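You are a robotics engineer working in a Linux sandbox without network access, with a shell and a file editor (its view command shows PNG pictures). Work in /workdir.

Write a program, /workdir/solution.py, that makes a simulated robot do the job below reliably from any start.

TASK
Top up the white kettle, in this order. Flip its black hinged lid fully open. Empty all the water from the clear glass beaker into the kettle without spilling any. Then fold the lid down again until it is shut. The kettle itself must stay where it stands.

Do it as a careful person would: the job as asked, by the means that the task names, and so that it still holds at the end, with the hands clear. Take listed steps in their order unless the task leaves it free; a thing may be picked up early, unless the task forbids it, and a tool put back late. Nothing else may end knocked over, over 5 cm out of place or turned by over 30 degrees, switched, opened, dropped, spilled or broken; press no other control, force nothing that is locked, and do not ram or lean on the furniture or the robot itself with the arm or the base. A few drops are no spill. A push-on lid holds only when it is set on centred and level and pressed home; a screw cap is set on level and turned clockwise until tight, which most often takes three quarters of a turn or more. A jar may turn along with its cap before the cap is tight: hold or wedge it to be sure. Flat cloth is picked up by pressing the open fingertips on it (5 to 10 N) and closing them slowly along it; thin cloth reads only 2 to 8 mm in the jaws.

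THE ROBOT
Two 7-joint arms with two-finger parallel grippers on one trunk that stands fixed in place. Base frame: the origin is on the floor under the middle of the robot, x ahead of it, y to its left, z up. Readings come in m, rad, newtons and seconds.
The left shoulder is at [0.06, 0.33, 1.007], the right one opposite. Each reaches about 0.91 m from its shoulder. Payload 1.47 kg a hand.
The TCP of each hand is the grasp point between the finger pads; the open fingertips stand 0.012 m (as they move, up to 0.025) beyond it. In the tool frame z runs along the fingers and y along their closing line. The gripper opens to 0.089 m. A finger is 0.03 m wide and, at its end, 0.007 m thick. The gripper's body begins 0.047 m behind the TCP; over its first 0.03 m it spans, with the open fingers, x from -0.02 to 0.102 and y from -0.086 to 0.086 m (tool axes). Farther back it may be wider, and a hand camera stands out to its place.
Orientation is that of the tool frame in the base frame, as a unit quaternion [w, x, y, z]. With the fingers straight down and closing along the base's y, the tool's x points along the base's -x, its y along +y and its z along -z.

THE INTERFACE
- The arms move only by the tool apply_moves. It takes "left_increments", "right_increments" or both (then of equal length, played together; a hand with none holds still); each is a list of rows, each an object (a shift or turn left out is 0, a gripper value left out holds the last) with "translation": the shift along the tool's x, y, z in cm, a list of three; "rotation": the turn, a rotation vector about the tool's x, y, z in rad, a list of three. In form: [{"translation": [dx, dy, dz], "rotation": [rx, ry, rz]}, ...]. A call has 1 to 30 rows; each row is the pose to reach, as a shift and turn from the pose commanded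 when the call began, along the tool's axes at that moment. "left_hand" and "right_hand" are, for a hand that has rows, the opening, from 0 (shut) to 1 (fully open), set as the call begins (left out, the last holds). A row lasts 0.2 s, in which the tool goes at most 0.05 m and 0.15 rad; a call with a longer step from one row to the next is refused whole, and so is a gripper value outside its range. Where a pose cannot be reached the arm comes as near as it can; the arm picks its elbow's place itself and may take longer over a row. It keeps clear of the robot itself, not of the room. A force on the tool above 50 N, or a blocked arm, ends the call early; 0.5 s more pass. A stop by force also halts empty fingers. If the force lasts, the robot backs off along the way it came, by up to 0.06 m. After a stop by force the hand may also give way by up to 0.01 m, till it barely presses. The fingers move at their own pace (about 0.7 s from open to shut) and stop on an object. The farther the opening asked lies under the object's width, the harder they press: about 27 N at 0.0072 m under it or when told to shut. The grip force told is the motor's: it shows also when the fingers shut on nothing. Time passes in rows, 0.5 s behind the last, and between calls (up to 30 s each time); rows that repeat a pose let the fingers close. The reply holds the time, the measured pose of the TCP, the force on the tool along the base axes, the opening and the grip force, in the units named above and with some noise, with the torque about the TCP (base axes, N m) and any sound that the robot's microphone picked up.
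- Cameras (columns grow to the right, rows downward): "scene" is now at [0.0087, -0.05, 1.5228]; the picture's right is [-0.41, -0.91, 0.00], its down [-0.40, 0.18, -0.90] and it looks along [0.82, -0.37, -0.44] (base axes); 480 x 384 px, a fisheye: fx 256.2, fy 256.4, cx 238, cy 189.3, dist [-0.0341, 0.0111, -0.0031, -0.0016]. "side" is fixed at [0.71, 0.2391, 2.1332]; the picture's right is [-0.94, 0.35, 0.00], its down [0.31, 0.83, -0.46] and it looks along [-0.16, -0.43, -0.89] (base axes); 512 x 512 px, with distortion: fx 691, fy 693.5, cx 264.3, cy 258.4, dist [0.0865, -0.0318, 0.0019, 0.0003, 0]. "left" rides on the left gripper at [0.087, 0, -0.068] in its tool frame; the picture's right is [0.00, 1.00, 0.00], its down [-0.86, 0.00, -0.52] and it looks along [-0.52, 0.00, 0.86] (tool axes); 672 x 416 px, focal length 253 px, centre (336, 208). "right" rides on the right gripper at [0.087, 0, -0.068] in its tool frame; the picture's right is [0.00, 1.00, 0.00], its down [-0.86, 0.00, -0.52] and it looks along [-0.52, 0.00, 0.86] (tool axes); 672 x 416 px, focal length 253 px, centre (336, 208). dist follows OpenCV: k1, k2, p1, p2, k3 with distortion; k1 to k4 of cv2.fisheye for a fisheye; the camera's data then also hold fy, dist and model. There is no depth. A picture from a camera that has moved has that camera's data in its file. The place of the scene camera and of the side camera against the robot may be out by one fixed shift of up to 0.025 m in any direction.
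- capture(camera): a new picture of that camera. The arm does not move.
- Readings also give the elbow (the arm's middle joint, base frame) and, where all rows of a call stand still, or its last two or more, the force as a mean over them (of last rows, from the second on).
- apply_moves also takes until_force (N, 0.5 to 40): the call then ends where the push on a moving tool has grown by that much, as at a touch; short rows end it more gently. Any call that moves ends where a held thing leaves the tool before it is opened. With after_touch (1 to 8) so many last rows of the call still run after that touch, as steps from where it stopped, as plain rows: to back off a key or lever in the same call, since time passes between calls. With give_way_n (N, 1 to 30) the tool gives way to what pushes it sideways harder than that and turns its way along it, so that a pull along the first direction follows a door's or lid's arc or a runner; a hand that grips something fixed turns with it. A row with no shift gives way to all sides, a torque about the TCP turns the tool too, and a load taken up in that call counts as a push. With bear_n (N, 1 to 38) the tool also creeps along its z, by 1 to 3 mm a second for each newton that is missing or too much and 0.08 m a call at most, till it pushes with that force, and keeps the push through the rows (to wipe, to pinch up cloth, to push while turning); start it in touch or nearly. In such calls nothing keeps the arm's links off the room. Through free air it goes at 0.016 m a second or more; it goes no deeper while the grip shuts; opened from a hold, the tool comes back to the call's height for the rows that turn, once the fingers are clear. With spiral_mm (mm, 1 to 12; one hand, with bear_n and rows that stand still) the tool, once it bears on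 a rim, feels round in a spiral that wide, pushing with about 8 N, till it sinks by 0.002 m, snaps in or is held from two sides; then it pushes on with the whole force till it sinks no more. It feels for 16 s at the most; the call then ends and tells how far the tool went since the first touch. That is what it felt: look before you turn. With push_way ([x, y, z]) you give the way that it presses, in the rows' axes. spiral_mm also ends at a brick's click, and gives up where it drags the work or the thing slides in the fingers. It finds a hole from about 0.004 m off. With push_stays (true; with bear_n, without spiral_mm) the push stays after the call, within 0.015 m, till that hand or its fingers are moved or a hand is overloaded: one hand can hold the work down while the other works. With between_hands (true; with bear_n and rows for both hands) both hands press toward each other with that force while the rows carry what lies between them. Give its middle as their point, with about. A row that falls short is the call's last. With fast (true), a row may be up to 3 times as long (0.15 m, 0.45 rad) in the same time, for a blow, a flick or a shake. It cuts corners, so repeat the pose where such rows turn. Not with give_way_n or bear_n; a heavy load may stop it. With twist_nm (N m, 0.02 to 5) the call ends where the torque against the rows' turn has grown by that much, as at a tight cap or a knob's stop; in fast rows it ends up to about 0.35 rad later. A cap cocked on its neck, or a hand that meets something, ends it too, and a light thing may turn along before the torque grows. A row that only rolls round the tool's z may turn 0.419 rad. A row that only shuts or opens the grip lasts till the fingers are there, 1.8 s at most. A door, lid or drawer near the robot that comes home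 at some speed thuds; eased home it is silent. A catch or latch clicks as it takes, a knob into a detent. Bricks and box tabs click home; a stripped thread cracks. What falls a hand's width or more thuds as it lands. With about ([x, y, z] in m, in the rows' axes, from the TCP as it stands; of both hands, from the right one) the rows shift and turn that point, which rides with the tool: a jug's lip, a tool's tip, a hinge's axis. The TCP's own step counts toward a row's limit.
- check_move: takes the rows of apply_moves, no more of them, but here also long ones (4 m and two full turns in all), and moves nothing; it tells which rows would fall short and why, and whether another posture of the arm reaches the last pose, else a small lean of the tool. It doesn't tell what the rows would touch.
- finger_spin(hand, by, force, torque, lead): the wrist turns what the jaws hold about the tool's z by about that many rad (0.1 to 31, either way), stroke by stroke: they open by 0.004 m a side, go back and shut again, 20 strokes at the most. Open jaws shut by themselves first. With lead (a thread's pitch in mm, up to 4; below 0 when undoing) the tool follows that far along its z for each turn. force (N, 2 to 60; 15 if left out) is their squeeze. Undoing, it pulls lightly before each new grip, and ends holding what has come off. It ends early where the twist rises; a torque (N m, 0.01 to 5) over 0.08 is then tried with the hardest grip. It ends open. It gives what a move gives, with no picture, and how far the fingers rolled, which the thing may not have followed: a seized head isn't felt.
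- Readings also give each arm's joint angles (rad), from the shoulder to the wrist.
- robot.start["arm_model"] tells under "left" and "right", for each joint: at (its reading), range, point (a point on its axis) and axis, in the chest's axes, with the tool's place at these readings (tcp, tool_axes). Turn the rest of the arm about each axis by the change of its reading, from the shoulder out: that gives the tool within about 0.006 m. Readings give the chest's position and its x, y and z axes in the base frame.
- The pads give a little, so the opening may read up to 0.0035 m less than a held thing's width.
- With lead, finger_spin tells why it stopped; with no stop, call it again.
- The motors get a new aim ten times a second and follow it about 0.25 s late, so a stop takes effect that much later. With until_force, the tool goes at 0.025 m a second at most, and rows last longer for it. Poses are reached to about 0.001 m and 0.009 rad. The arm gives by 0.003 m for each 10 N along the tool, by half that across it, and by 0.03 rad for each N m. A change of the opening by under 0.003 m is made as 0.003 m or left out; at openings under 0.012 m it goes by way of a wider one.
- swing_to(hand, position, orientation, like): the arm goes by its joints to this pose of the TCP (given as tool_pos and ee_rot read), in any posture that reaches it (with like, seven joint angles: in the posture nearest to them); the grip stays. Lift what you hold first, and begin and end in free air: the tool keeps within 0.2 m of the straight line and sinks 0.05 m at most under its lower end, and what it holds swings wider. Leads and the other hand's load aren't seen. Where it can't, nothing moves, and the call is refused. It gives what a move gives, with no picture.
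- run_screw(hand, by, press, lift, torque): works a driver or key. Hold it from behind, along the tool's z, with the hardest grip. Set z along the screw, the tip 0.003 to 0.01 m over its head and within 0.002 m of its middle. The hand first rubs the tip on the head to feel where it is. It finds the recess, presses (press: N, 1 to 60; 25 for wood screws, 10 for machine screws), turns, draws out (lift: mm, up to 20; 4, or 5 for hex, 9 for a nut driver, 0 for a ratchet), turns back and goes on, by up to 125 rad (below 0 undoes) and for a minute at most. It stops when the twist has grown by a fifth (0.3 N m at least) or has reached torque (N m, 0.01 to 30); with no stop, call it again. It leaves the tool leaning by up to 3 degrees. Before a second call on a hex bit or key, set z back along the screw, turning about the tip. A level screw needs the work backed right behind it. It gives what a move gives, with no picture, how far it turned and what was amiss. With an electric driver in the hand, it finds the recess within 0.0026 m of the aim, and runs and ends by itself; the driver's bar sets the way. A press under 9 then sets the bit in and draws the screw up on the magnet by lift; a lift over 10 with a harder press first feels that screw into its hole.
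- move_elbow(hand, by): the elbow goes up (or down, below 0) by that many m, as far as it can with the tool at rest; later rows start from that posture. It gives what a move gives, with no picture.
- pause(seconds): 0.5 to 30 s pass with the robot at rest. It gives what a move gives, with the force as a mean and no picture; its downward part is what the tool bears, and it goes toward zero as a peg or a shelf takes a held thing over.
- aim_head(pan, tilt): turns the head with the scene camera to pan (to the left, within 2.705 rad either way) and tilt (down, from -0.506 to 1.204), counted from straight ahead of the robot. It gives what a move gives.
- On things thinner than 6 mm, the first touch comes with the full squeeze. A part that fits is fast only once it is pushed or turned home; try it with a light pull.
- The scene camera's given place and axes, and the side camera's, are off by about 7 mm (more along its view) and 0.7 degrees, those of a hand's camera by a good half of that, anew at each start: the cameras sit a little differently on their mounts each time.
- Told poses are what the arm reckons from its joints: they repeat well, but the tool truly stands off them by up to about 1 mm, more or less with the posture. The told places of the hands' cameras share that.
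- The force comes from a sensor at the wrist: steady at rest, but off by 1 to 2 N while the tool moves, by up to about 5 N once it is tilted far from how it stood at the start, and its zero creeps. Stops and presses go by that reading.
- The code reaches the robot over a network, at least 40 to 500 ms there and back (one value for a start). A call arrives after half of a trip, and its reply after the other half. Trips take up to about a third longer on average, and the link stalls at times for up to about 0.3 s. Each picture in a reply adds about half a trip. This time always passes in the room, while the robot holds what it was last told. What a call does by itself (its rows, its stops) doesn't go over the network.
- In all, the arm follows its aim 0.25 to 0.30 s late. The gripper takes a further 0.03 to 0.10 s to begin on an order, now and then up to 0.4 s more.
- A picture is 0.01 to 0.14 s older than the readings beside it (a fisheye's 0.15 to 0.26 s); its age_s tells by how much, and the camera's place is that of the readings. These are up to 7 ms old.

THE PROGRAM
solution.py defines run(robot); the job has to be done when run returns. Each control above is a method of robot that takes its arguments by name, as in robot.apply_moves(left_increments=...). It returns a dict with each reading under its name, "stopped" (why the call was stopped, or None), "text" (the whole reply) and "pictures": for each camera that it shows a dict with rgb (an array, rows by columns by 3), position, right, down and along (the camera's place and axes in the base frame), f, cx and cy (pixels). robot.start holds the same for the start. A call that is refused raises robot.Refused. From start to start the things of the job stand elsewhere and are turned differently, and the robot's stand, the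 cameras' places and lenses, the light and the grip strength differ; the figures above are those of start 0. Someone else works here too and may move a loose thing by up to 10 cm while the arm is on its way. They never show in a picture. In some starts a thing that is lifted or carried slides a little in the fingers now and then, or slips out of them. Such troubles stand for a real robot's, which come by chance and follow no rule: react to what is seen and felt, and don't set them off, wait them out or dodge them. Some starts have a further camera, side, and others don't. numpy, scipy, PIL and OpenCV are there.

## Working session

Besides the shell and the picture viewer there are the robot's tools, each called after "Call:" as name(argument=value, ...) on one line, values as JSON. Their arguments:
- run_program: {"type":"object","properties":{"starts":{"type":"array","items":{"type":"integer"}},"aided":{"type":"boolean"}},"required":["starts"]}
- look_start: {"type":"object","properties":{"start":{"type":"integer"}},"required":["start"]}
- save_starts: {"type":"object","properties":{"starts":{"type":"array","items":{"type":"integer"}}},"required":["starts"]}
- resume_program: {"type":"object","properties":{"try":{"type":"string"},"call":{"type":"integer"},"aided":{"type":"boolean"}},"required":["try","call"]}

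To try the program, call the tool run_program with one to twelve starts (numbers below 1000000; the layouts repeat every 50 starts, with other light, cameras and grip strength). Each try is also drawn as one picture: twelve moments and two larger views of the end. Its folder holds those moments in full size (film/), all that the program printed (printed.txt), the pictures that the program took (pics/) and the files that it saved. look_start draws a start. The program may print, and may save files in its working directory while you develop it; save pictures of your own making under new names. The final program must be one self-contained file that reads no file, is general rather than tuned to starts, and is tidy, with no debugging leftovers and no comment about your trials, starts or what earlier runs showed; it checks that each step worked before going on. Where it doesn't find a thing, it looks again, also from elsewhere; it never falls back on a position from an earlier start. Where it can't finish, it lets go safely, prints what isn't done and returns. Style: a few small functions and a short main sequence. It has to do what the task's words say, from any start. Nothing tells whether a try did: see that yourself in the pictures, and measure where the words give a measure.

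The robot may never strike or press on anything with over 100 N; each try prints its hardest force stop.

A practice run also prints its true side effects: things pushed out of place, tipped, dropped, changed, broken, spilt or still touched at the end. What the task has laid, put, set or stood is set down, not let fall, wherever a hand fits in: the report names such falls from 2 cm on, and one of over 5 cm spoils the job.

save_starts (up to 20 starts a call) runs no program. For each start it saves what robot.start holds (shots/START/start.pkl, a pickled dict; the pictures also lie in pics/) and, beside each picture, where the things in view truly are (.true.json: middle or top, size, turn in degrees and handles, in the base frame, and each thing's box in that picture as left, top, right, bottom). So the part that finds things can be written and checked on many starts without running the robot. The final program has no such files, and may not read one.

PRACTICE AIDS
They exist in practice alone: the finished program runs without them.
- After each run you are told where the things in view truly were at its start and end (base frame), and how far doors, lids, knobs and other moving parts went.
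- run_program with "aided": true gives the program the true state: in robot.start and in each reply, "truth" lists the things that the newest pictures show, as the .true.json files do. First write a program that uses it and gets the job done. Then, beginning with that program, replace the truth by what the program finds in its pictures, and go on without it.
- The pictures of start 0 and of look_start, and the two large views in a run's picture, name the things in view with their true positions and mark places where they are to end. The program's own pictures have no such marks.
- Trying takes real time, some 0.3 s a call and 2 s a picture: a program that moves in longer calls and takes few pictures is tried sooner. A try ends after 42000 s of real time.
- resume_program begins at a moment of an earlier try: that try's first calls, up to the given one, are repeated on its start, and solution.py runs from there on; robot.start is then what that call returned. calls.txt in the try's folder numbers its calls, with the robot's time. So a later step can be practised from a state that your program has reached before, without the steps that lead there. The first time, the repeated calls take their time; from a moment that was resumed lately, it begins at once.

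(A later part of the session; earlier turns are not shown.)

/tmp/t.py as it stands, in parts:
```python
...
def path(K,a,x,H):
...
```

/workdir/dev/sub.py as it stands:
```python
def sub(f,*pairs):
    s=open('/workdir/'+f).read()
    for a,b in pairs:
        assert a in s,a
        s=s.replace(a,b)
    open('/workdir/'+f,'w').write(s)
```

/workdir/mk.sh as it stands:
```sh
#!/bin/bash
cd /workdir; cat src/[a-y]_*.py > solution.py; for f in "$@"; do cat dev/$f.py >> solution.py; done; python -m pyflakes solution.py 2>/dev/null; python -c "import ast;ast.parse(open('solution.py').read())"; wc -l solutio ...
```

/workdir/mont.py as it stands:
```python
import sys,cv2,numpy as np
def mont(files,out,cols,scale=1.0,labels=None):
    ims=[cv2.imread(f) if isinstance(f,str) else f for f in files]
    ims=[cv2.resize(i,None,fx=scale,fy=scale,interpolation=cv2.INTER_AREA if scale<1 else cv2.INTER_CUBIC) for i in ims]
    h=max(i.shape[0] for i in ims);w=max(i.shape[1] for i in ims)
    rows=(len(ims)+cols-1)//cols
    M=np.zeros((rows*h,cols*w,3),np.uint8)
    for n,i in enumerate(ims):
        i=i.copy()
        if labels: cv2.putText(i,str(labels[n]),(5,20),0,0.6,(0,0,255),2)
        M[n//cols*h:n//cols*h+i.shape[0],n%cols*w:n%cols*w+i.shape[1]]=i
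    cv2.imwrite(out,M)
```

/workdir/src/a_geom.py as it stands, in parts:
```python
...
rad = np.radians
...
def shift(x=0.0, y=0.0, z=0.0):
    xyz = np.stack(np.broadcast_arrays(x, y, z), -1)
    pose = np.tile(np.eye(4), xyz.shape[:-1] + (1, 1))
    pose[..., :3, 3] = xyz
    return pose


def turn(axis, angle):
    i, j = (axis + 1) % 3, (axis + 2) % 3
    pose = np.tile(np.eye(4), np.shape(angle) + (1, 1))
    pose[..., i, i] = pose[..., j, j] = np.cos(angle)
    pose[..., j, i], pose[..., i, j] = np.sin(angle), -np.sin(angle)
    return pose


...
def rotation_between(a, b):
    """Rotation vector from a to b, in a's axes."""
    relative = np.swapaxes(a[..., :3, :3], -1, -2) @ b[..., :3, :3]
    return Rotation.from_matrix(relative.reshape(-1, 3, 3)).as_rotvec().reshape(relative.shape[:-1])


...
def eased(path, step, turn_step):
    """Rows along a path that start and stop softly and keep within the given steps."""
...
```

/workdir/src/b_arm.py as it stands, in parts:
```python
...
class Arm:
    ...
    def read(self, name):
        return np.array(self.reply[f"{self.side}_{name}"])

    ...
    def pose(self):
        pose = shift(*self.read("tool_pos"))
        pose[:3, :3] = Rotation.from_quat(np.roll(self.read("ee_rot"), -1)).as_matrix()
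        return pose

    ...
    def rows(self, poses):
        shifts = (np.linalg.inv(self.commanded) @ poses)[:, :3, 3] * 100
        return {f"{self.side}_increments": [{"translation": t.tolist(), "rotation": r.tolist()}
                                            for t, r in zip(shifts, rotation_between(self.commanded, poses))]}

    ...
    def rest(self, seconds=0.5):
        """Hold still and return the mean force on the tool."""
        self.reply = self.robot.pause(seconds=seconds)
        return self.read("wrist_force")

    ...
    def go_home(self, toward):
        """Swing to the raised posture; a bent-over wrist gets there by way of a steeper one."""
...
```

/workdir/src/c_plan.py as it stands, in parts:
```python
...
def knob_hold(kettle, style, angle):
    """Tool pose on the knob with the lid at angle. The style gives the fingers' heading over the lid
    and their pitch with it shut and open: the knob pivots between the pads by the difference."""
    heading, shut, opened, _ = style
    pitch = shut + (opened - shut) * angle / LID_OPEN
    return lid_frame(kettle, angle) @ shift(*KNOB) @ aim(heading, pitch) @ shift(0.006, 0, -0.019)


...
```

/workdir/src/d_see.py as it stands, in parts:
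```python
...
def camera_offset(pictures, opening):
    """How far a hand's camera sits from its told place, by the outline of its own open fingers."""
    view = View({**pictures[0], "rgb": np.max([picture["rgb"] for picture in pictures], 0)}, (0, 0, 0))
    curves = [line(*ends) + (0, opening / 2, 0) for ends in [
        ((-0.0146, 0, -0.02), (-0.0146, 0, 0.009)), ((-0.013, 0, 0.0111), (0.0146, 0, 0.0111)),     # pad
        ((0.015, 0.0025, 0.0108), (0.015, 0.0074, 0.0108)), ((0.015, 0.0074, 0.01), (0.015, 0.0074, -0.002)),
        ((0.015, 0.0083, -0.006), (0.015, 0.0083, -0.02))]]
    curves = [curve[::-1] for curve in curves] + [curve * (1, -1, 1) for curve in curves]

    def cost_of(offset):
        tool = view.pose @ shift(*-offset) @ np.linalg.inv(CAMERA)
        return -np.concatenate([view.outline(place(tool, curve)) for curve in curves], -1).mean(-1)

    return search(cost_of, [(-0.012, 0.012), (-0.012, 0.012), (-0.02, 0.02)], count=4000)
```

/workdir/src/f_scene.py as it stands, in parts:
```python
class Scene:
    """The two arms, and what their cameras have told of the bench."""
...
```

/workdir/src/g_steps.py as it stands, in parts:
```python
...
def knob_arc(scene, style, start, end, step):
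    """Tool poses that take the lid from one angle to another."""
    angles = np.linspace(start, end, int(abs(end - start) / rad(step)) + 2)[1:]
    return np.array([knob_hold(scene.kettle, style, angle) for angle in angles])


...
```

```bash
cd /workdir && cat src/g_steps.py dev/trace.py dev/lib.py dev/sub.py dev/sheet.py
```

```text
# ---------------------------------------------------------------- the job

def cheapest(plans, what):
    """Of plans that each begin with their cost, the rest of the best one."""
    cost, *plan = min(plans, key=lambda plan: plan[0])
    if cost > COST_LIMIT:
        raise Failed(f"no arm has a safe way to {what}")
    return plan


def knob_arc(scene, style, start, end, step):
    """Tool poses that take the lid from one angle to another."""
    angles = np.linspace(start, end, int(abs(end - start) / rad(step)) + 2)[1:]
    return np.array([knob_hold(scene.kettle, style, angle) for angle in angles])


def near_knob(scene, arm, style):
    arm.go_home(scene.kettle)
    arm.follow(legs(knob_route(arm.commanded, scene.kettle, style, scene.lid)[:3], 6))


def take_knob(scene, arm, style):
    arm.jaws(JAWS_ROUND_KNOB)
    arm.follow(knob_route(arm.commanded, scene.kettle, style, scene.lid)[2:], 0.012)
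    if not 0.016 < arm.jaws(0.013) < 0.032:
        raise Failed("the fingers missed the knob")


def leave_knob(scene, arm, style, angle):
    scene.lid = angle
    back = knob_route(arm.raised(scene.kettle)[1], scene.kettle, style, angle)[2::-1]
    arm.jaws(JAWS_ROUND_KNOB)
    arm.follow(back[0], 0.015)
    arm.follow(legs(back, 6))
    arm.jaws(JAW_SPAN)


def grip_lid(scene, end):
    """Take the knob with the arm that can best turn the lid to end. Returns that arm and its style."""
    others = scene.obstacles() + beaker_solids(scene.beaker)
    style, arm = cheapest([(*plan_lid(arm, scene.kettle, scene.lid, end, others), arm) for arm in scene.arms],
                          "turn the lid")
    scene.bring(arm, scene.kettle)
    near_knob(scene, arm, style)
    scene.confirm_kettle(arm.look())
    take_knob(scene, arm, style)
    return arm, style


def lift_lid(scene):
    """Pull the lid up to its stop. Returns False, with the lid let go, if the kettle would rise with it."""
    arm, style = grip_lid(scene, LID_OPEN)
    if scene.lid < LID_FREE and arm.strain(knob_arc(scene, style, scene.lid, rad(9), 0.5), SAFE_PULL) == "resistance":
        arm.follow(knob_hold(scene.kettle, style, scene.lid), 0.003)
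        leave_knob(scene, arm, style, scene.lid)
        return False
    nearly = max(scene.lid, LID_OPEN - rad(2))
    arm.follow(knob_arc(scene, style, max(scene.lid, rad(9)), nearly, 5), 0.012, 0.08)
    arm.strain(knob_arc(scene, style, nearly, LID_OPEN + rad(7), 1), 2.5)
    leave_knob(scene, arm, style, LID_OPEN)
    return True


def undo_catch(scene):
    """Pull the lid out of a stiff catch while the other hand holds the kettle down by its handle."""
    others = scene.obstacles() + beaker_solids(scene.beaker)
    style, press_style, arm, helper = cheapest([(*plan_two_hands(*pair, scene.kettle, others), *pair)
                                                for pair in (scene.arms, scene.arms[::-1])], "hold the kettle down")
    scene.bring(helper, scene.kettle)
    helper.jaws(0)
    route = press_route(helper, helper.commanded, scene.kettle, press_style)
    helper.follow(legs(route[:3], 6))
    if not helper.feel(shift(z=-0.015) @ route[3], 3):
        raise Failed("the helping hand missed the handle")
    helper.strain(shift(z=-np.arange(1, 20) * 0.0008) @ helper.commanded, 16)
    near_knob(scene, arm, style)
    take_knob(scene, arm, style)
    stuck = arm.strain(knob_arc(scene, style, scene.lid, LID_FREE + rad(3), 0.7), 36) == "resistance"
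    arm.follow(knob_hold(scene.kettle, style, LID_AJAR + rad(1)), 0.004)
    leave_knob(scene, arm, style, LID_AJAR)
    arm.park()
    helper.follow(route[2], 0.015)
    helper.follow(legs(route[2::-1], 6))
    helper.jaws(JAW_SPAN)
    if stuck:
        raise Failed("the catch does not give")


def survey(scene):
    for arm in scene.arms:
        arm.park()
    scene.sweep(np.array([-0.4, 0, 0.4]))
    scene.find_kettle()
    scene.find_beaker()


def open_lid(scene):
    if scene.lid > LID_OPEN - rad(4):
        return
    if not lift_lid(scene):
        undo_catch(scene)
        lift_lid(scene)
    scene.find_kettle()
    if scene.lid <= LID_OPEN - rad(4):
        raise Failed(f"the lid stands at only {np.degrees(scene.lid):.0f} degrees")


def take_beaker(scene):
    """Grip the beaker. Returns the arm, the beaker's pose, the tool's pose in its frame and the pouring style."""
    settings, arm = cheapest([(*plan_pour(arm, scene.beaker, scene.kettle, scene.obstacles()), arm)
                              for arm in scene.arms], "pour")
    scene.bring(arm, scene.beaker)
    beaker, grip = grasp(arm, scene.beaker, *settings[:2])
    arm.follow(legs(grasp_route(arm.commanded, beaker @ grip)[:3], 6))
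    scene.confirm_beaker(arm.look())
    beaker, grip = grasp(arm, scene.beaker, *settings[:2])
    arm.follow(grasp_route(arm.commanded, beaker @ grip)[2:], 0.015)
    arm.jaws(2 * BEAKER_RADIUS - 0.015)
    if not arm.holds_beaker():
        raise Failed("the fingers missed the beaker")
    return arm, beaker, grip, settings[2:]


def tip_out(arm, path):
    """Tip the beaker along the path, let it drain and come back; twice unless it has got lighter."""
    arm.follow(path[0], 0.01)
    full = arm.rest(1)[Z]
    for _ in range(2):
        if not arm.play(path[1:]):
            raise Failed(f"the pour broke off ({arm.reply['stopped'] or 'out of reach'})")
        arm.rest(2.5)
        arm.follow(path[::-1])
        if arm.rest(1)[Z] > full + 0.25:
            return
    print("The beaker was turned over twice, though its weight hardly changed.")


def put_back(arm, path, grip):
    """Carry the beaker back along its path from wherever it is, set it down by touch and let go."""
    nearest = np.linalg.norm(path @ grip - arm.commanded, axis=(1, 2)).argmin()
    arm.follow(path[max(nearest, 2):1:-1] @ grip, 0.03, 0.1)
    hold = path[0] @ fit_grip(arm.look(), grip)
    arm.follow(shift(z=0.022) @ hold, 0.02)
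    if not arm.feel(shift(z=-0.02) @ hold, 2):
        raise Failed("the beaker did not come to stand")
    arm.jaws(JAW_SPAN)
    back = grasp_route(arm.raised(path[0])[1], arm.commanded)[2::-1]
    arm.follow(back[0], 0.015)
    arm.follow(legs(back, 6))


def empty_beaker(scene):
    if scene.poured:
        return
    open_lid(scene)
    scene.find_beaker()
    arm, beaker, grip, style = take_beaker(scene)
    stops = carry_route(arm, beaker, scene.kettle, style)
    pour = np.array([tipped(arm, scene.kettle, style, tilt) for tilt in np.linspace(FIRST_TILT, FULL_TILT, 16)])
    try:
        for stop in stops[1:]:
            arm.follow(legs([arm.commanded @ np.linalg.inv(grip), stop], 6) @ grip, 0.02, 0.07)
            view = arm.look()
            grip = fit_grip(view, grip)
            if not arm.holds_beaker() or grip[Z, 3] > -0.012:
                raise Failed("the beaker is sliding out of the fingers")
        if mouth_missing(view, scene.kettle):
            raise Failed("the kettle's mouth is not under the beaker")
        tip_out(arm, pour @ grip)
        scene.poured = True
    finally:
        arm.rest()
        if arm.holds_beaker():
            put_back(arm, np.r_[beaker[None], legs(stops, 6), pour[1:]], grip)


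def shut_lid(scene):
    scene.find_kettle()
    arm, style = grip_lid(scene, 0)
    nearly = min(scene.lid, rad(7))
    arm.follow(knob_arc(scene, style, scene.lid, nearly, 5), 0.012, 0.08)
    latched = arm.strain(knob_arc(scene, style, nearly, rad(-11), 0.7), 36) == "click"
    leave_knob(scene, arm, style, 0.0)
    scene.find_kettle()
    if scene.lid or not latched:
        raise Failed("the lid has not clicked shut")


def clear_hands(scene):
    for arm in scene.arms:
        arm.park()


def attempt(scene, step, refused):
    """Do a step. After a failure let go, look at the kettle anew and try again. Returns whether it worked."""
    for retry in range(4):
        try:
            if retry and scene.beaker is not None:
                scene.find_kettle()
            step(scene)
            return True
        except (Failed, refused) as reason:
            print(f"{step.__name__}: {reason}")
            for arm in scene.arms:
                with suppress(refused):
                    arm.withdraw()
    return False


def run(robot):
    scene = Scene(robot)
    steps = [survey, open_lid, empty_beaker, shut_lid, clear_hands]
    while steps and attempt(scene, steps[0], robot.Refused):
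        steps.pop(0)
    print("Not done: " + ", ".join(step.__name__ for step in steps) if steps else "The kettle is topped up and shut.")


import pickle
PICS=[]; _T={}
np.set_printoptions(precision=3,suppress=True,linewidth=200)
def _wrap(o,name,f):
    g=getattr(o,name) if not isinstance(o,dict) else o[name]
    def w(*a,**k):
        r=g(*a,**k); f(r,*a,**k); return r
    w.__name__=name
    o.__setitem__(name,w) if isinstance(o,dict) else setattr(o,name,w)
def _pic(r,arm):
    PICS.append(dict(r,cam=arm.side,opening=float(arm.read('opening')),tag='%d'%len(PICS),offset=arm.camera_offset,time=arm.reply['time_s'])); pickle.dump(PICS,open('pics.pkl','wb'))
_wrap(Arm,'picture',_pic)
def _play(r,arm,poses,**k):
    m=np.linalg.norm(arm.pose[:3,3]-poses[-1,:3,3]); _T.setdefault('f',[]).append(arm.read('wrist_force'))
    if (arm.reply['stopped'] and 'until_force' not in k) or (m>0.004 and not arm.reply['stopped']): print('  !',arm.side,'%.0fs miss %.1f'%(arm.reply['time_s'],m*1000),arm.reply['text'][:200].split('\n')[0],arm.read('wrist_force'))
    if arm.reply.get('heard'): print('  heard',arm.reply['heard'],'%.0fs'%arm.reply['time_s'])
_wrap(Arm,'play',_play)
_s=Arm.strain
def _strain(arm,poses,limit):
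    _T['f']=[]; r=_s(arm,poses,limit); F=np.array(_T['f']); print('  strain',arm.side,limit,r,'%d/%d'%(len(F),len(poses)),'z',' '.join('%.0f'%z for z in F[:,2]),'end',F[-1].round(1)); return r
Arm.strain=_strain
_k=lambda k:'(%.3f %.3f %.1f)'%(k[0,3],k[1,3],np.degrees(bearing(k[:3,0])))
G=globals()
_wrap(G,'fit_kettle',lambda r,v,n:print('  K%d %.2f %s lid %.1f'%(len(v),r[0],_k(r[1]),np.degrees(r[2]))))
_wrap(G,'fit_beaker',lambda r,v,n:print('  B%d %.2f'%(len(v),r[0]),r[1][:2,3]))
_wrap(G,'fit_grip',lambda r,v,g:print('  slid',((g-r)[:3,3]*1000).round()))
_wrap(G,'cheapest',lambda r,p,w:print('  plan',w,np.round([x[0] for x in p],1),[x.side[0] if isinstance(x,Arm) else x.round(2).tolist() for x in r]))
_wrap(G,'attempt',lambda r,s,st,_:print(st.__name__,r,'%.0fs'%max(a.reply['time_s'] for a in s.arms),flush=True))
import sys,glob,pickle,json,time
sys.path.insert(0,'/workdir')
for f in sorted(glob.glob('/workdir/src/[a-y]_*.py')): exec(compile(open(f).read(),f,'exec'))
from mont import mont
from scipy import optimize
np.set_printoptions(precision=3,suppress=True,linewidth=180)
def shot(s):
    d=pickle.load(open(f'/workdir/shots/{s}/start.pkl','rb')); T={}
    for f in glob.glob(f'/workdir/shots/{s}/pics/*.true.json'):
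        for t in json.load(open(f))['things']: T[t['name']]=t
    return d,T
def true_poses(T):
    l=T['kettle lid']; yaw=rad(T['kettle']['yaw']); p=np.array(l['pivot'])
    k=shift(p[0],p[1],0.9)@turn(Z,yaw)@shift(-HINGE[0]); b=T['glass beaker']['centre']
    return k,shift(b[0],b[1],b[2]+0.046)
class Fake:
    def __init__(s,d): s.start=d
def load(run):
    P=pickle.load(open(glob.glob(f'/workdir/runs/{run}/pics.pkl')[0],'rb')); T={}
    s=int(glob.glob(f'/workdir/runs/{run}')[0].split('start')[-1])
    if s%50<40: T=shot(s%50)[1]
    for p in P:
        T=dict(T); T.update({t['name']:t for t in p['truth'] or []}); p['T']=T; p['K'],p['B']=true_poses(T); p['lid']=rad(T['kettle lid']['now'])
    return P
def proj(p,X):
    d=np.asarray(X)-p['position']; x=d@p['right'];y=d@p['down'];z=d@p['along']
    return np.stack([p['cx']+p['f']*x/z,p['cy']+p['f']*y/z],-1)
def rect(p,frame,xs,ys):
    """picture resampled on the plane z=0 of frame"""
    g=np.stack(np.meshgrid(xs,ys),-1); pts=place(frame,np.c_[g.reshape(-1,2),np.zeros(g[...,0].size)]); uv=proj(p,pts).reshape(g.shape).astype(np.float32)-0.5
    return cv2.remap(p['rgb'][:,:,::-1].copy(),uv[...,0],uv[...,1],cv2.INTER_CUBIC)
def crop(p,X,size,out=160,stretch=True):
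    u=proj(p,X); half=size*p['f']/((X-p['position'])@p['along']); z=out/2/half
    M=np.array([[z,0,-z*(u[0]-0.5-half)],[0,z,-z*(u[1]-0.5-half)]]); im=cv2.warpAffine(p['rgb'][:,:,::-1].copy(),M,(out,out),flags=cv2.INTER_CUBIC)
    if stretch:
        w=np.percentile(im.reshape(-1,3),70,axis=0)+1; im=np.clip((im/w-0.55)/0.55*255,0,255).astype(np.uint8)
    return im,M
RUNS=[r[14:] for r in sorted(glob.glob('/workdir/runs/01[345]_*'))]
import os
OFFS=pickle.load(open('/workdir/dev/offs.pkl','rb'))
def loadv(run,tags=None):
    P=load(run)
    if run not in OFFS:
        OFFS[run]={}
        for side in('left','right'):
            V=[p for p in P if p['tag']=='survey' and p['cam']==side]; OFFS[run][side]=camera_offset(V,V[0]['opening'])[1]
    O=OFFS[run]
    if tags: P=[p for p in P if any(p['tag'].startswith(t) for t in tags)]
    for p in P:
        p['offset']=O[p['cam']]; p['told']=p['position']; p['view']=View(p,O[p['cam']],p['opening']); p['position']=p['view'].pose[:3,3]
    return P
def sub(f,*pairs):
    s=open('/workdir/'+f).read()
    for a,b in pairs:
        assert a in s,a
        s=s.replace(a,b)
    open('/workdir/'+f,'w').write(s)
from lib import *
def sheet(P,out,cols=3,draw=None):
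    ims=[]
    for p in P:
        im=p['rgb'][:,:,::-1].copy(); cv2.putText(im,p['tag']+' '+p['cam'],(5,20),0,0.6,(0,0,255),2)
        if draw: draw(im,p)
        ims.append(im)
    mont(ims,f'/workdir/v/{out}.png',cols)
if __name__=='__main__':
    P=loadv(sys.argv[1],sys.argv[2].split(',')); sheet(P,'sheet')
```

```bash
cd /workdir && python - <<'E'
import sys; sys.path.insert(0,'dev')
from sub import sub
sub('src/d_see.py',("(-0.02, 0.02)], count=4000)\n","(-0.02, 0.02)], count=4000)[1]\n"))
sub('dev/lib.py',("camera_offset(V,V[0]['opening'])[1]","camera_offset(V,V[0]['opening'])"))
E
./mk.sh trace
```

```text
1052 solution.py
22:46:43
```

Call:
run_program(starts=[10,29])

```text
start 10: the program ran to its end; ended at 595 s after 372 calls; force stops 0; side effects: none; picture: runs/018_start10/film.png
truly, at the start (base frame, m): kettle lid middle [0.667, 0.202, 1.099], turned to -0.0 degrees (shut 0.0, open 82.0); glass beaker middle [0.64, -0.218, 0.946], turned 94.0 degrees; kettle middle [0.66, 0.175, 0.998], turned -102.0 degrees
truly, at the end (base frame, m): kettle lid middle [0.677, 0.205, 1.099], turned to -0.0 degrees (shut 0.0, open 82.0); glass beaker middle [0.642, -0.218, 0.946], turned 95.0 degrees; kettle middle [0.668, 0.178, 0.998], turned -107.0 degrees; kettle switch middle [0.569, 0.183, 0.922], turned to 0.0 degrees (shut 0.0, open 14.0)
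truly, parts that move: kettle lid turns from 0 (shut) to 82 (open) degrees: -0 at the start, -0 to 82 on the way, -0 at the end; kettle switch turns from 0 (shut) to 14 (open) degrees: -0 at the start, -0 to -0 on the way, 0 at the end; compounding scale tare key slides from 0 (shut) to 2 (open) mm: -0 at the start, -0 to -0 on the way, -0 at the end
1 12.9]
  heard click 376s
  strain left 36 click 16/26 z 5 3 3 3 4 4 4 4 4 5 6 7 8 9 13 16 end [-1.8 -2.9 16.4]
  ! left 381s miss 17.0 time_s: 380.6 [0.7 0.1 0.2]
shut_lid: the left arm stopped short (out of reach)
  K2 0.36 (0.677 0.203 -107.5) lid 2.2
  K2 0.36 (0.677 0.203 -107.5) lid 2.0
  plan turn the lid [0. 0.] [[-3.66, 0.58, 0.58, 0.2], 'r']
  K1 0.27 (0.675 0.203 -107.3) lid 0.3
  K3 0.27 (0.676 0.203 -107.0) lid 2.3
  ! right 431s miss 4.4 time_s: 431.3 [ 1.6 -1.9  4.6]
  ! right 432s miss 5.3 time_s: 432.1 [-2.6 -4.1  8.3]
  ! right 433s miss 5.9 time_s: 432.9 [-2.7 -3.6 11.9]
  ! right 434s miss 6.7 time_s: 433.7 [-3.9 -3.5 17.3]
  ! right 434s miss 6.6 time_s: 434.5 [-4.8 -3.1 22.1]
  ! right 436s miss 4.4 time_s: 435.8 [-0.5 -1.4  2. ]
  strain right 36 resistance 11/16 z 2 3 3 3 4 5 8 12 17 22 2 end [-0.5 -1.4  2. ]
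  K2 0.35 (0.677 0.204 -107.2) lid 2.1
shut_lid: the lid has not clicked shut
  K2 0.35 (0.677 0.204 -107.2) lid 2.0
  K2 0.35 (0.677 0.204 -107.1) lid 2.1
  plan turn the lid [0. 0.] [[1.91, 1.0, 1.0, 0.24], 'l']
  K1 0.27 (0.678 0.205 -107.3) lid 0.1
  K3 0.31 (0.678 0.205 -107.4) lid 0.9
  ! left 498s miss 4.5 time_s: 497.7 [-1.3 -1.9  5.4]
  ! left 498s miss 5.1 time_s: 498.5 [-1.4 -3.5  9.5]
  ! left 499s miss 5.9 time_s: 499.3 [-4.3 -4.1 14.4]
  ! left 500s miss 6.8 time_s: 500.1 [-2.9 -6.6 20.9]
  ! left 501s miss 4.2 time_s: 500.9 [-0.7 -8.1 22.4]
  ! left 502s miss 4.1 time_s: 502.5 [-0.5 -8.4 27.7]
  ! left 503s miss 4.9 time_s: 503.3 [ 1.2 -7.8 31.5]
  ! left 505s miss 5.7 time_s: 504.6 [-1.7 -2.2  2.7]
  strain left 36 resistance 13/16 z 2 2 3 4 5 10 14 21 22 27 28 32 3 end [-1.7 -2.2  2.7]
  K2 0.35 (0.678 0.208 -107.2) lid 1.8
shut_lid: the lid has not clicked shut
  K2 0.35 (0.678 0.208 -107.3) lid 2.1
  K2 0.35 (0.678 0.208 -107.2) lid 2.2
  plan turn the lid [0. 0.] [[-3.87, 0.49, 0.49, 0.07], 'r']
  K1 0.27 (0.676 0.208 -107.0) lid 0.6
  K3 0.26 (0.677 0.208 -106.6) lid 1.5
  ! right 565s miss 4.6 time_s: 564.6 [-2.8 -1.5  2.9]
  ! right 565s miss 5.3 time_s: 565.4 [-2.7 -2.3  6.7]
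  ! right 566s miss 6.1 time_s: 566.2 [-2.5 -2.7 11.3]
  ! right 567s miss 6.8 time_s: 567.1 [-2.8 -3.7 16. ]
  ! right 568s miss 7.6 time_s: 567.9 [-2.  -3.5 22.1]
  ! right 570s miss 4.4 time_s: 570.0 [-2.3  0.3  0.8]
  strain right 36 resistance 11/16 z -0 0 2 2 3 7 11 16 22 25 1 end [-2.3  0.3  0.8]
  K2 0.36 (0.679 0.208 -107.2) lid 2.2
shut_lid: the lid has not clicked shut
shut_lid False 595s
Not done: shut_lid, clear_hands

start 29: the program ran to its end; ended at 437 s after 229 calls; force stops 0; side effects: none; picture: runs/018_start29/film.png
truly, at the start (base frame, m): kettle lid middle [0.67, 0.208, 1.099], turned to -0.0 degrees (shut 0.0, open 82.0); glass beaker middle [0.568, -0.106, 0.946], turned 150.0 degrees; kettle middle [0.646, 0.192, 0.998], turned -145.0 degrees
truly, at the end (base frame, m): kettle lid middle [0.675, 0.213, 1.099], turned to -0.0 degrees (shut 0.0, open 82.0); glass beaker middle [0.569, -0.107, 0.946], turned 150.0 degrees; kettle middle [0.652, 0.197, 0.998], turned -143.0 degrees
truly, parts that move: kettle lid turns from 0 (shut) to 82 (open) degrees: -0 at the start, -0 to 82 on the way, -0 at the end; kettle switch turns from 0 (shut) to 14 (open) degrees: -0 at the start, -0 to -0 on the way, 0 at the end; compounding scale tare key slides from 0 (shut) to 2 (open) mm: -0 at the start, -0 to -0 on the way, -0 at the end; capsule press lever turns from -50 (shut) to 0 (open) degrees: -50 at the start, -50 to -50 on the way, -50 at the end
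  K2 0.39 (0.673 0.211 -144.8) lid 1.8
  B2 0.53 [ 0.569 -0.106]
survey True 61s
  plan turn the lid [0.  0.8] [[-3.37, 1.13, 1.13, 0.2], 'l']
  K1 0.41 (0.674 0.212 -144.6) lid 0.5
  K3 0.38 (0.674 0.211 -144.7) lid 1.1
  ! left 95s miss 4.3 time_s: 94.9 [ -0.2  -0.8 -10.1]
  strain left 10 resistance 11/19 z -2 -4 -5 -7 -7 -9 -9 -9 -10 -10 -15 end [ -0.7  -0.8 -15.1]
  ! left 102s miss 5.1 time_s: 102.4 [-0.5 -0.8  0.5]
  plan hold the kettle down [ 0.  47.1] [[1.3, 0.41, 0.4, 0.09], [-0.04, 0.73, 0.35], 'l', 'r']
  ! right 139s miss 4.7 time_s: 138.6 [ 0.8 -0.6  5.7]
  ! right 140s miss 5.5 time_s: 139.6 [ 1.2 -0.3  9.7]
  ! right 141s miss 6.3 time_s: 140.6 [ 0.5 -0.7 15.3]
  ! right 142s miss 7.1 time_s: 141.6 [ 0.7 -1.3 20.9]
  strain right 16 resistance 9/19 z 1 3 3 4 5 6 10 15 21 end [ 0.7 -1.3 20.9]
  ! left 159s miss 4.0 time_s: 158.8 [ 4.7  0.3 -4.4]
  ! left 161s miss 4.2 time_s: 160.8 [  5.    1.3 -12. ]
  ! left 162s miss 7.0 time_s: 161.8 [ 1.9  2.6 -0.6]
  strain left 36 None 21/21 z -0 -2 -2 -4 -4 -10 -12 -1 5 3 3 3 3 3 3 3 2 3 3 2 2 end [2.6 2.4 1.5]
  ! right 191s miss 23.2 time_s: 191.2 [ 0.1 -0.6 -0.2]
open_lid: the right arm stopped short (out of reach)
  K2 0.39 (0.676 0.214 -144.0) lid 4.6
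  plan turn the lid [0.  0.9] [[-3.58, 1.13, 1.13, 0.46], 'l']
  K1 0.39 (0.676 0.214 -143.9) lid 3.5
  K3 0.38 (0.676 0.214 -143.9) lid 3.9
  strain left 10 None 19/19 z 0 -0 -0 -0 -0 -1 -1 -2 -2 -2 -1 -2 -2 -2 -2 -3 -3 -2 -2 end [-1.4 -1.7 -1.9]
  ! left 259s miss 4.2 time_s: 259.2 [ 3.8 -2.4  5.2]
  strain left 2.5 resistance 2/10 z 4 5 end [ 3.8 -2.4  5.2]
  ! left 267s miss 4.3 time_s: 267.2 [-0.5 -0.5  0. ]
  K2 0.38 (0.677 0.216 -143.6) lid 79.3
open_lid True 277s
  B2 0.54 [ 0.569 -0.106]
  plan pour [ 5.4 10.5] [[0.22, 0.35, -1.07, -0.31, -0.66, 0.11, -0.01, 0.07, -0.09, 0.09], 'l']
  B1 0.47 [ 0.57  -0.105]
  slid [-1. -0. -1.]
  slid [ 1. -0.  1.]
  slid [-0.  0. -1.]
  slid [ 0. -0.  0.]
empty_beaker True 366s
  K2 0.38 (0.677 0.216 -143.4) lid 79.4
  plan turn the lid [0.  0.8] [[1.32, 0.5, 0.5, 0.09], 'l']
  K1 0.34 (0.677 0.214 -143.5) lid 81.3
  K3 0.31 (0.677 0.215 -143.4) lid 79.1
  ! left 415s miss 4.2 time_s: 414.6 [-3.2 -1.2  8.1]
  heard click 417s
  strain left 36 click 18/26 z -1 -1 0 -1 -1 0 -0 0 2 1 2 3 5 5 6 8 12 12 end [-6.1  0.4 12.4]
  ! left 421s miss 4.6 time_s: 421.0 [ 0.3  0.  -0.4]
  K2 0.39 (0.679 0.217 -143.2) lid 2.3
shut_lid True 433s
clear_hands True 437s
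The kettle is topped up and shut.
```

```bash
cd /workdir && head -60 runs/018_start10/printed.txt | cut -c1-220; ls runs/018_start10; sed -n 1,5p runs/018_start10/calls.txt | cut -c1-300; grep -rhi "commanded" runs/*/printed.txt runs/*/calls.txt | cut -c1-300 | sort | uniq -c | sort -rn | head
```

```text
  K2 0.36 (0.669 0.205 -102.8) lid 2.3
  B2 0.51 [ 0.64  -0.218]
survey True 54s
  plan turn the lid [0.  0.5] [[1.21, 0.88, 0.88, 0.59], 'l']
  K1 0.43 (0.669 0.205 -103.0) lid 0.7
  K3 0.38 (0.669 0.205 -102.9) lid 1.0
  ! left 83s miss 4.4 time_s: 82.9 [ -0.7   1.  -10.7]
  ! left 84s miss 4.1 time_s: 83.7 [  0.1  -0.2 -15.5]
  strain left 10 resistance 12/19 z 0 -1 -2 -4 -4 -5 -5 -8 -10 -10 -11 -16 end [  0.1  -0.2 -15.5]
  ! left 90s miss 8.9 time_s: 89.7 [0.4 0.4 0.1]
  plan hold the kettle down [  0.  107.4] [[0.86, 0.45, 0.45, 0.05], [0.0, 0.72, 0.2], 'l', 'r']
  ! right 123s miss 4.7 time_s: 122.9 [0.9 0.6 5.6]
  ! right 124s miss 5.5 time_s: 123.7 [0.4 0.  9.3]
  ! right 124s miss 6.2 time_s: 124.5 [ 0.1 -0.1 15. ]
  ! right 125s miss 7.0 time_s: 125.3 [-1.9 -1.6 20.7]
  strain right 16 resistance 9/19 z 2 3 3 4 5 6 9 15 21 end [-1.9 -1.6 20.7]
  ! left 143s miss 4.5 time_s: 142.7 [ 2.3  3.  -6.1]
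  ! left 144s miss 4.5 time_s: 143.5 [  1.5   2.5 -13.7]
  ! left 144s miss 9.2 time_s: 144.3 [-1.6 -0.5 -2.2]
  strain left 36 None 21/21 z 0 -1 -3 -3 -5 -6 -14 -2 1 1 1 1 -0 1 1 0 -1 -0 -0 -1 -1 end [ 2.2 -2.4 -0.7]
  ! right 168s miss 23.8 time_s: 168.2 [ 0.6  0.2 -0.1]
open_lid: the right arm stopped short (out of reach)
  K2 0.35 (0.669 0.208 -102.2) lid 4.6
  plan turn the lid [0.  0.6] [[0.83, 0.82, 0.82, 0.32], 'l']
  K1 0.43 (0.669 0.207 -102.4) lid 4.3
  K3 0.36 (0.669 0.208 -102.3) lid 4.5
  strain left 10 None 19/19 z 0 0 1 1 1 1 1 0 0 0 0 1 1 1 0 0 0 0 0 end [0.6 0.4 0.5]
  strain left 2.5 resistance 9/10 z 3 2 3 3 4 4 4 5 6 end [0.9 3.6 6.2]
  K2 0.33 (0.676 0.203 -108.6) lid 78.8
open_lid True 250s
  B2 0.51 [ 0.64  -0.218]
  plan pour [5.4 8.9] [[-0.19, 0.35, -0.53, -0.28, -0.59, 0.11, -0.0, -0.08, 0.03, 0.1], 'l']
  B1 0.50 [ 0.642 -0.22 ]
  slid [-0. -0.  2.]
  slid [0. 0. 0.]
  slid [-0. -0. -1.]
  slid [ 0. -0.  1.]
empty_beaker True 333s
  K2 0.33 (0.677 0.203 -108.7) lid 81.1
  plan turn the lid [0.  2.3] [[1.09, 0.69, 0.69, 0.11], 'l']
  K1 0.40 (0.676 0.199 -108.6) lid 80.3
  K3 0.33 (0.676 0.202 -108.4) lid 80.9
  ! left 362s miss 9.3 time_s: 361.8 [ 0.1 -0.5  3.1]
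  ! left 364s miss 5.1 time_s: 363.7 [3.8 3.3 4.8]
  ! left 374s miss 4.6 time_s: 374.2 [2.2 1.2 8.6]
  ! left 375s miss 5.0 time_s: 375.0 [ 0.3 -1.1 12.9]
  heard click 376s
  strain left 36 click 16/26 z 5 3 3 3 4 4 4 4 4 5 6 7 8 9 13 16 end [-1.8 -2.9 16.4]
  ! left 381s miss 17.0 time_s: 380.6 [0.7 0.1 0.2]
shut_lid: the left arm stopped short (out of reach)
  K2 0.36 (0.677 0.203 -107.5) lid 2.2
  K2 0.36 (0.677 0.203 -107.5) lid 2.0
  plan turn the lid [0. 0.] [[-3.66, 0.58, 0.58, 0.2], 'r']
  K1 0.27 (0.675 0.203 -107.3) lid 0.3
  K3 0.27 (0.676 0.203 -107.0) lid 2.3
  ! right 431s miss 4.4 time_s: 431.3 [ 1.6 -1.9  4.6]
  ! right 432s miss 5.3 time_s: 432.1 [-2.6 -4.1  8.3]
  ! right 433s miss 5.9 time_s: 432.9 [-2.7 -3.6 11.9]
  ! right 434s miss 6.7 time_s: 433.7 [-3.9 -3.5 17.3]
  ! right 434s miss 6.6 time_s: 434.5 [-4.8 -3.1 22.1]
calls.txt
film
film.png
pics
pics.pkl
printed.txt
solution.py
1 3.2 s swing_to
2 5.7 s swing_to
3 7.6 s swing_to
4 10.8 s swing_to
5 13.3 s swing_to
      1 <run_path>.Failed: the left arm stopped short (stopped in row 7 (left hand): the held thing left the tool; the commanded pose is now the measured one)
      1 <run_path>.Failed: the left arm stopped short (stopped in row 6 (left hand): the held thing left the tool; the commanded pose is now the measured one)
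```

View /workdir/runs/018_start29/film.png

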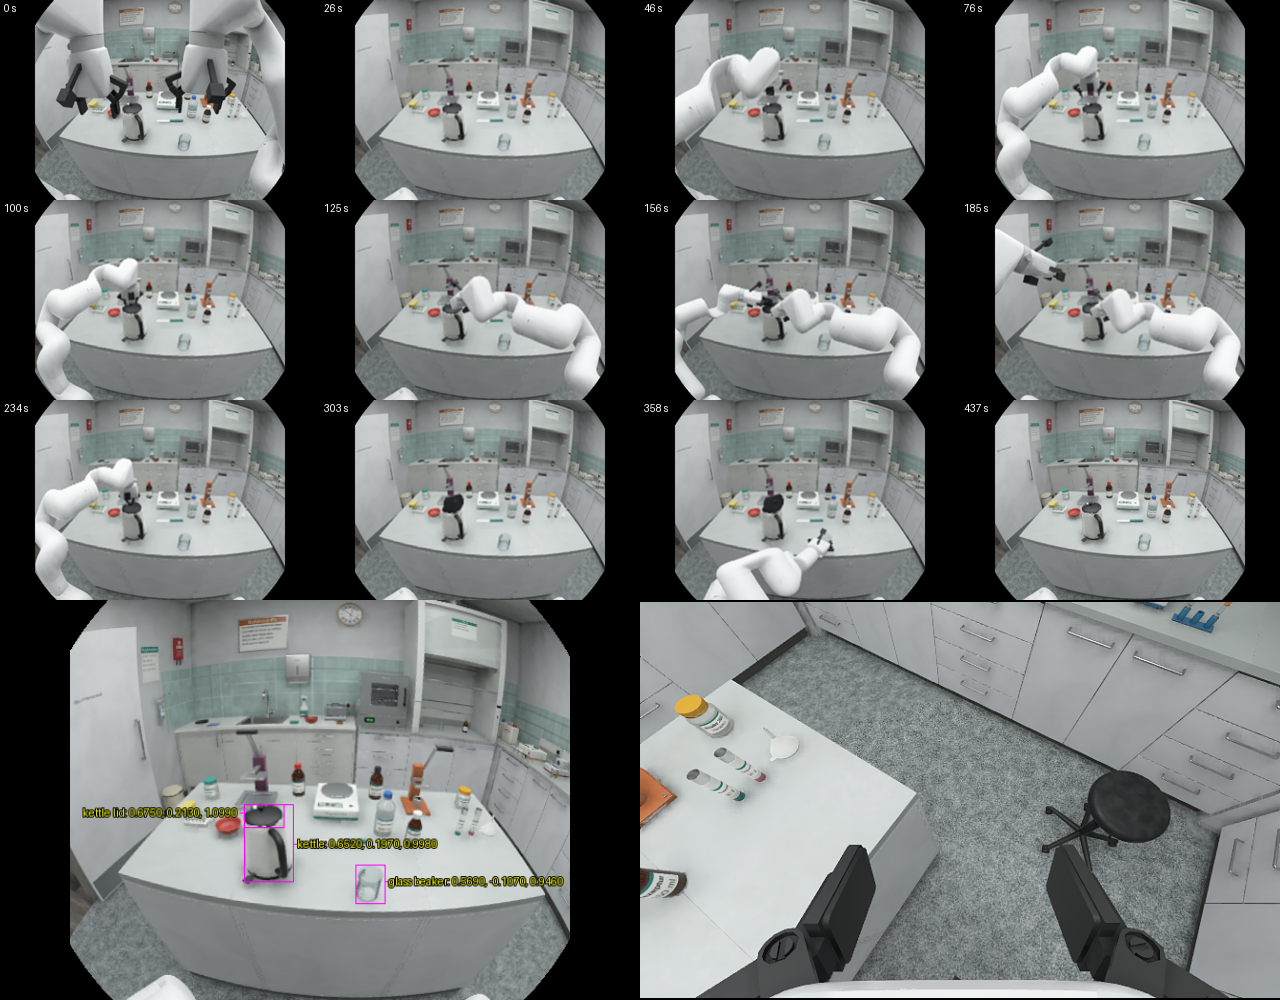

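```bash
cd /workdir && cat > dev/xcmd.py <<'E'

def run(robot):
    np.set_printoptions(precision=4,suppress=True,linewidth=200)
    scene=Scene(robot); arm=scene.arms[0]
    arm.go_home(0.3)
    start=arm.commanded
    poses=np.array([shift(x=0.03*i)@start for i in range(1,26)])
    r=robot.apply_moves(**arm.rows(poses)); arm.reply=r
    print(r['stopped']); print(r['text']); print([k for k in r]); print('aim',poses[-1][:3,3],'is',arm.pose[:3,3])
    r=robot.apply_moves(left_increments=[{"translation":[0,0,0]}]); arm.reply=r
    print(r['stopped']); print(r['text'][:400]); print('is',arm.pose[:3,3])
    arm.commanded=arm.pose
    poses=np.array([shift(x=-0.03*i)@arm.commanded for i in range(1,6)])
    r=robot.apply_moves(**arm.rows(poses)); arm.reply=r
    print(r['stopped']); print(r['text'][:400]); print('aim',poses[-1][:3,3],'is',arm.pose[:3,3])
E
./mk.sh xcmd
```

```text
1037 solution.py
00:03:38
```

Call:
run_program(starts=[10], aided=true)

```text
start 10: the program ran to its end; ended at 15 s after 6 calls; force stops 0; side effects: none; picture: runs/019_start10/film.png
truly, at the start (base frame, m): kettle lid middle [0.667, 0.202, 1.099], turned to -0.0 degrees (shut 0.0, open 82.0); glass beaker middle [0.64, -0.218, 0.946], turned 94.0 degrees; kettle middle [0.66, 0.175, 0.998], turned -102.0 degrees
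truly, at the end (base frame, m): kettle lid middle [0.667, 0.202, 1.099], turned to -0.0 degrees (shut 0.0, open 82.0); glass beaker middle [0.64, -0.218, 0.946], turned 94.0 degrees; kettle middle [0.66, 0.175, 0.998], turned -102.0 degrees
truly, parts that move: kettle lid turns from 0 (shut) to 82 (open) degrees: -0 at the start, -0 to -0 on the way, -0 at the end
None
time_s: 10.9
left_tool_pos: [0.7493, 0.4381, 1.3845]
left_ee_rot: [-0.066, 0.881, 0.133, 0.448]
left_wrist_force: [0.0, 0.0, -0.3]
left_wrist_torque: [-0.02, -0.01, -0.01]
left_opening: 0.0889
left_finger_force: 0.1
left_joint angles: [-0.15, 0.604, 0.157, 0.394, -0.291, 1.222, 0.197]
left_elbow: [0.2679, 0.3529, 1.2191]
left hand out of reach, approached as far as the arm can: row 12 (row 12: the arm is stretched; short by 0.017 m and 0.0 rad)
right_tool_pos: [0.2966, -0.1209, 1.3457]
right_ee_rot: [0.0, -0.001, 1.0, 0.0]
right_wrist_force: [0.1, -0.1, 0.2]
right_wrist_torque: [0.01, 0.01, 0.0]
right_opening: 0.0889
right_finger_force: 0.0
right_joint angles: [0.524, -0.031, 0.188, 0.848, 0.009, 2.325, -2.426]
right_elbow: [0.092, -0.3001, 1.3019]
left joints allow a turn about the tool's z of: [3.316, -2.967]
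chest position: [-0.0, 0.0, 1.0072]
chest axes: [[1.0, 0.0, 0.0], [0.0, 1.0, 0.0], [0.0, 0.0, 1.0]]
head pan, tilt: [0.066, 0.326]
['stopped', 'text', 'time_s', 'left_tool_pos', 'left_ee_rot', 'left_wrist_force', 'left_wrist_torque', 'left_opening', 'left_finger_force', 'left_joint angles', 'left_elbow', 'left hand out of reach, approached as far as the arm can', 'right_tool_pos', 'right_ee_rot', 'right_wrist_force', 'right_wrist_torque', 'right_opening', 'right_finger_force', 'right_joint angles', 'right_elbow', "left joints allow a turn about the tool's z of", 'chest position', 'chest axes', 'head pan, tilt', 'truth', 'pictures']
aim [1.1577 0.4375 1.3838] is [0.7493 0.4381 1.3845]
None
time_s: 12.5
left_tool_pos: [0.7505, 0.438, 1.3833]
left_ee_rot: [-0.066, 0.881, 0.134, 0.448]
left_wrist_force: [-0.1, 0.2, 0.0]
left_mean force: [-0.11, 0.04, -0.11]
left_wrist_torque: [-0.05, 0.02, -0.02]
left_opening: 0.0889
left_finger_force: 0.0
left_joint angles: [-0.15, 0.607, 0.157, 0.394, -0.293, 1.218, 0.199]
left_elbow: [0.269, 0.3531, 1.218]
right_tool_pos: [0.2966, -0.1209, 1.3457]
r
is [0.7505 0.438  1.3833]
None
time_s: 15.0
left_tool_pos: [0.6013, 0.4369, 1.3831]
left_ee_rot: [-0.066, 0.881, 0.133, 0.448]
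left_wrist_force: [-0.2, 0.0, 0.0]
left_wrist_torque: [-0.04, 0.02, 0.0]
left_opening: 0.0889
left_finger_force: 0.0
left_joint angles: [-0.346, -0.19, 0.155, 1.497, -0.086, 0.895, 0.141]
left_elbow: [0.0589, 0.321, 1.305]
right_tool_pos: [0.2966, -0.1209, 1.3457]
right_ee_rot: [0.0, -0.001, 1.0, 0.0]
r
aim [0.6005 0.438  1.3833] is [0.6013 0.4369 1.3831]
```

```bash
cd /workdir && awk '$2>350 && $2<385' runs/018_start10/calls.txt | tr '\n' ';'; echo; awk '$2>222 && $2<250' runs/018_start10/calls.txt | tr '\n' ';'; ls dev; ls runs
```

```text
204 351.8 s apply_moves;205 351.8 s capture;206 353.4 s apply_moves;207 355.4 s apply_moves;208 357.4 s apply_moves;209 361.8 s apply_moves;210 362.9 s pause;211 363.7 s apply_moves;212 364.6 s apply_moves;213 365.4 s apply_moves;214 366.2 s apply_moves;215 367.0 s apply_moves;216 367.8 s apply_moves;217 368.6 s apply_moves;218 369.4 s apply_moves;219 370.2 s apply_moves;220 371.0 s apply_moves;221 371.8 s apply_moves;222 372.6 s apply_moves;223 373.4 s apply_moves;224 374.2 s apply_moves;225 375.0 s apply_moves;226 375.9 s apply_moves;227 378.8 s apply_moves;228 380.6 s apply_moves;229 381.6 s pause;230 382.9 s apply_moves;
145 224.7 s apply_moves;146 225.8 s pause;147 226.6 s apply_moves;148 227.4 s apply_moves;149 228.2 s apply_moves;150 229.0 s apply_moves;151 229.8 s apply_moves;152 230.6 s apply_moves;153 231.4 s apply_moves;154 232.2 s apply_moves;155 233.0 s apply_moves;156 235.2 s apply_moves;157 236.9 s apply_moves;158 241.3 s apply_moves;159 242.5 s apply_moves;160 244.5 s swing_to;161 246.9 s apply_moves;162 246.9 s capture;base.py
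cache.py
dbg.py
e1.py
e2.py
e3.py
e4.py
e5.py
e6.py
e7.py
e8.py
kin.py
lib.py
model39.py
offs.pkl
sheet.py
sub.py
tb.py
tbm.py
tcal.py
tin.py
tk.py
tkm.py
tmouth.py
tn.py
tplan.py
trace.py
ttwo.py
vis.py
xcmd.py
003_start0
004_start0
005_start7
006_start7
007_start7
008_start39
009_start39
010_start39
011_start1
011_start17
012_start17
013_start1
013_start17
014_start0
014_start13
014_start2
014_start20
014_start21
014_start28
014_start33
014_start36
014_start37
014_start4
014_start6
014_start7
015_start10
015_start11
015_start15
015_start18
015_start22
015_start25
015_start27
015_start29
015_start30
015_start32
015_start38
015_start8
016_start10
017_start10
017_start29
018_start10
018_start29
019_start10
```

```bash
cd /workdir && cat > dev/xcmd.py <<'E'

def run(robot):
    np.set_printoptions(precision=3,suppress=True,linewidth=200)
    scene=Scene(robot); arm=scene.arms[0]
    scene.kettle=shift(0.676,0.202,0.9)@turn(Z,rad(-108.4)); style=np.array([1.09,0.69,0.69,0.11])
    print('start',(arm.pose-knob_hold(scene.kettle,style,rad(80.9)))[:3,3]*1000, arm.read('joint angles'), arm.read('wrist_force'))
    arm.commanded=knob_hold(scene.kettle,style,rad(80.9))
    path=knob_arc(scene,style,rad(80.9),rad(7),5)
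    poses=eased(np.r_[arm.commanded[None],path],0.012,0.08)
    r=robot.apply_moves(**arm.rows(poses)); arm.reply=r; arm.commanded=poses[-1]
    print(r['stopped'],[k for k in r if 'reach' in k]); print((arm.pose-poses[-1])[:3,3]*1000,rotation_between(arm.pose,poses[-1]),arm.read('joint angles'), arm.read('wrist_force'),arm.read('wrist_torque'))
    for i in range(2):
        arm.rest(); print((arm.pose-poses[-1])[:3,3]*1000,rotation_between(arm.pose,poses[-1]),arm.read('joint angles'), arm.read('wrist_force'),arm.read('wrist_torque'))
    print(arm.low,arm.high)
E
./mk.sh xcmd
```

```text
1036 solution.py
00:22:23
```

Call:
resume_program(try="018_start10", call=208, aided=true)

```text
start 10: the program ran to its end; ended at 364 s after 3 calls; force stops 0; side effects: kettle lid is still touched; picture: runs/020_start10/film.png
truly, at the start (base frame, m): kettle lid middle [0.667, 0.202, 1.099], turned to -0.0 degrees (shut 0.0, open 82.0); glass beaker middle [0.64, -0.218, 0.946], turned 94.0 degrees; kettle middle [0.66, 0.175, 0.998], turned -102.0 degrees
truly, at the end (base frame, m): kettle lid middle [0.677, 0.201, 1.11], turned to 11.7 degrees (shut 0.0, open 82.0); glass beaker middle [0.642, -0.218, 0.946], turned 95.0 degrees; kettle middle [0.669, 0.175, 0.998], turned -107.0 degrees; kettle switch middle [0.57, 0.18, 0.922], turned to 0.0 degrees (shut 0.0, open 14.0); test weight middle [0.93, 0.329, 0.932], turned 90.0 degrees; weighing dish middle [0.905, 0.43, 0.918], turned 90.0 degrees; ointment spatula middle [0.87, -0.02, 0.908], turned 95.0 degrees
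truly, parts that move: kettle lid turns from 0 (shut) to 82 (open) degrees: -0 at the start, -0 to 82 on the way, 11.7 at the end; kettle switch turns from 0 (shut) to 14 (open) degrees: -0 at the start, -0 to -0 on the way, 0 at the end; compounding scale tare key slides from 0 (shut) to 2 (open) mm: -0 at the start, -0 to -0 on the way, -0 at the end
start [ 1.138  1.308 -1.094] [ 0.07   0.019  0.499  1.799 -1.175  0.904 -0.234] [-1.1  1.4 -2.2]
None []
[1.871 0.012 5.197] [ 0.003 -0.015 -0.   ] [-0.113  0.028  0.183  1.792  0.728  0.731 -1.196] [ 0.  -1.8  2.5] [-0.22  0.21  0.01]
[1.971 0.212 4.697] [ 0.005 -0.012  0.004] [-0.115  0.031  0.182  1.789  0.728  0.737 -1.19 ] [ 0.7 -1.7  3.1] [-0.26  0.24 -0.01]
[1.971 0.212 4.597] [ 0.005 -0.012  0.004] [-0.115  0.031  0.182  1.789  0.726  0.737 -1.19 ] [ 0.8 -1.7  3.1] [-0.25  0.26 -0.01]
[-3.054 -2.025 -3.054 -0.052 -3.054 -1.658 -3.054] [3.054 2.059 3.054 3.159 3.054 3.107 3.054]
```

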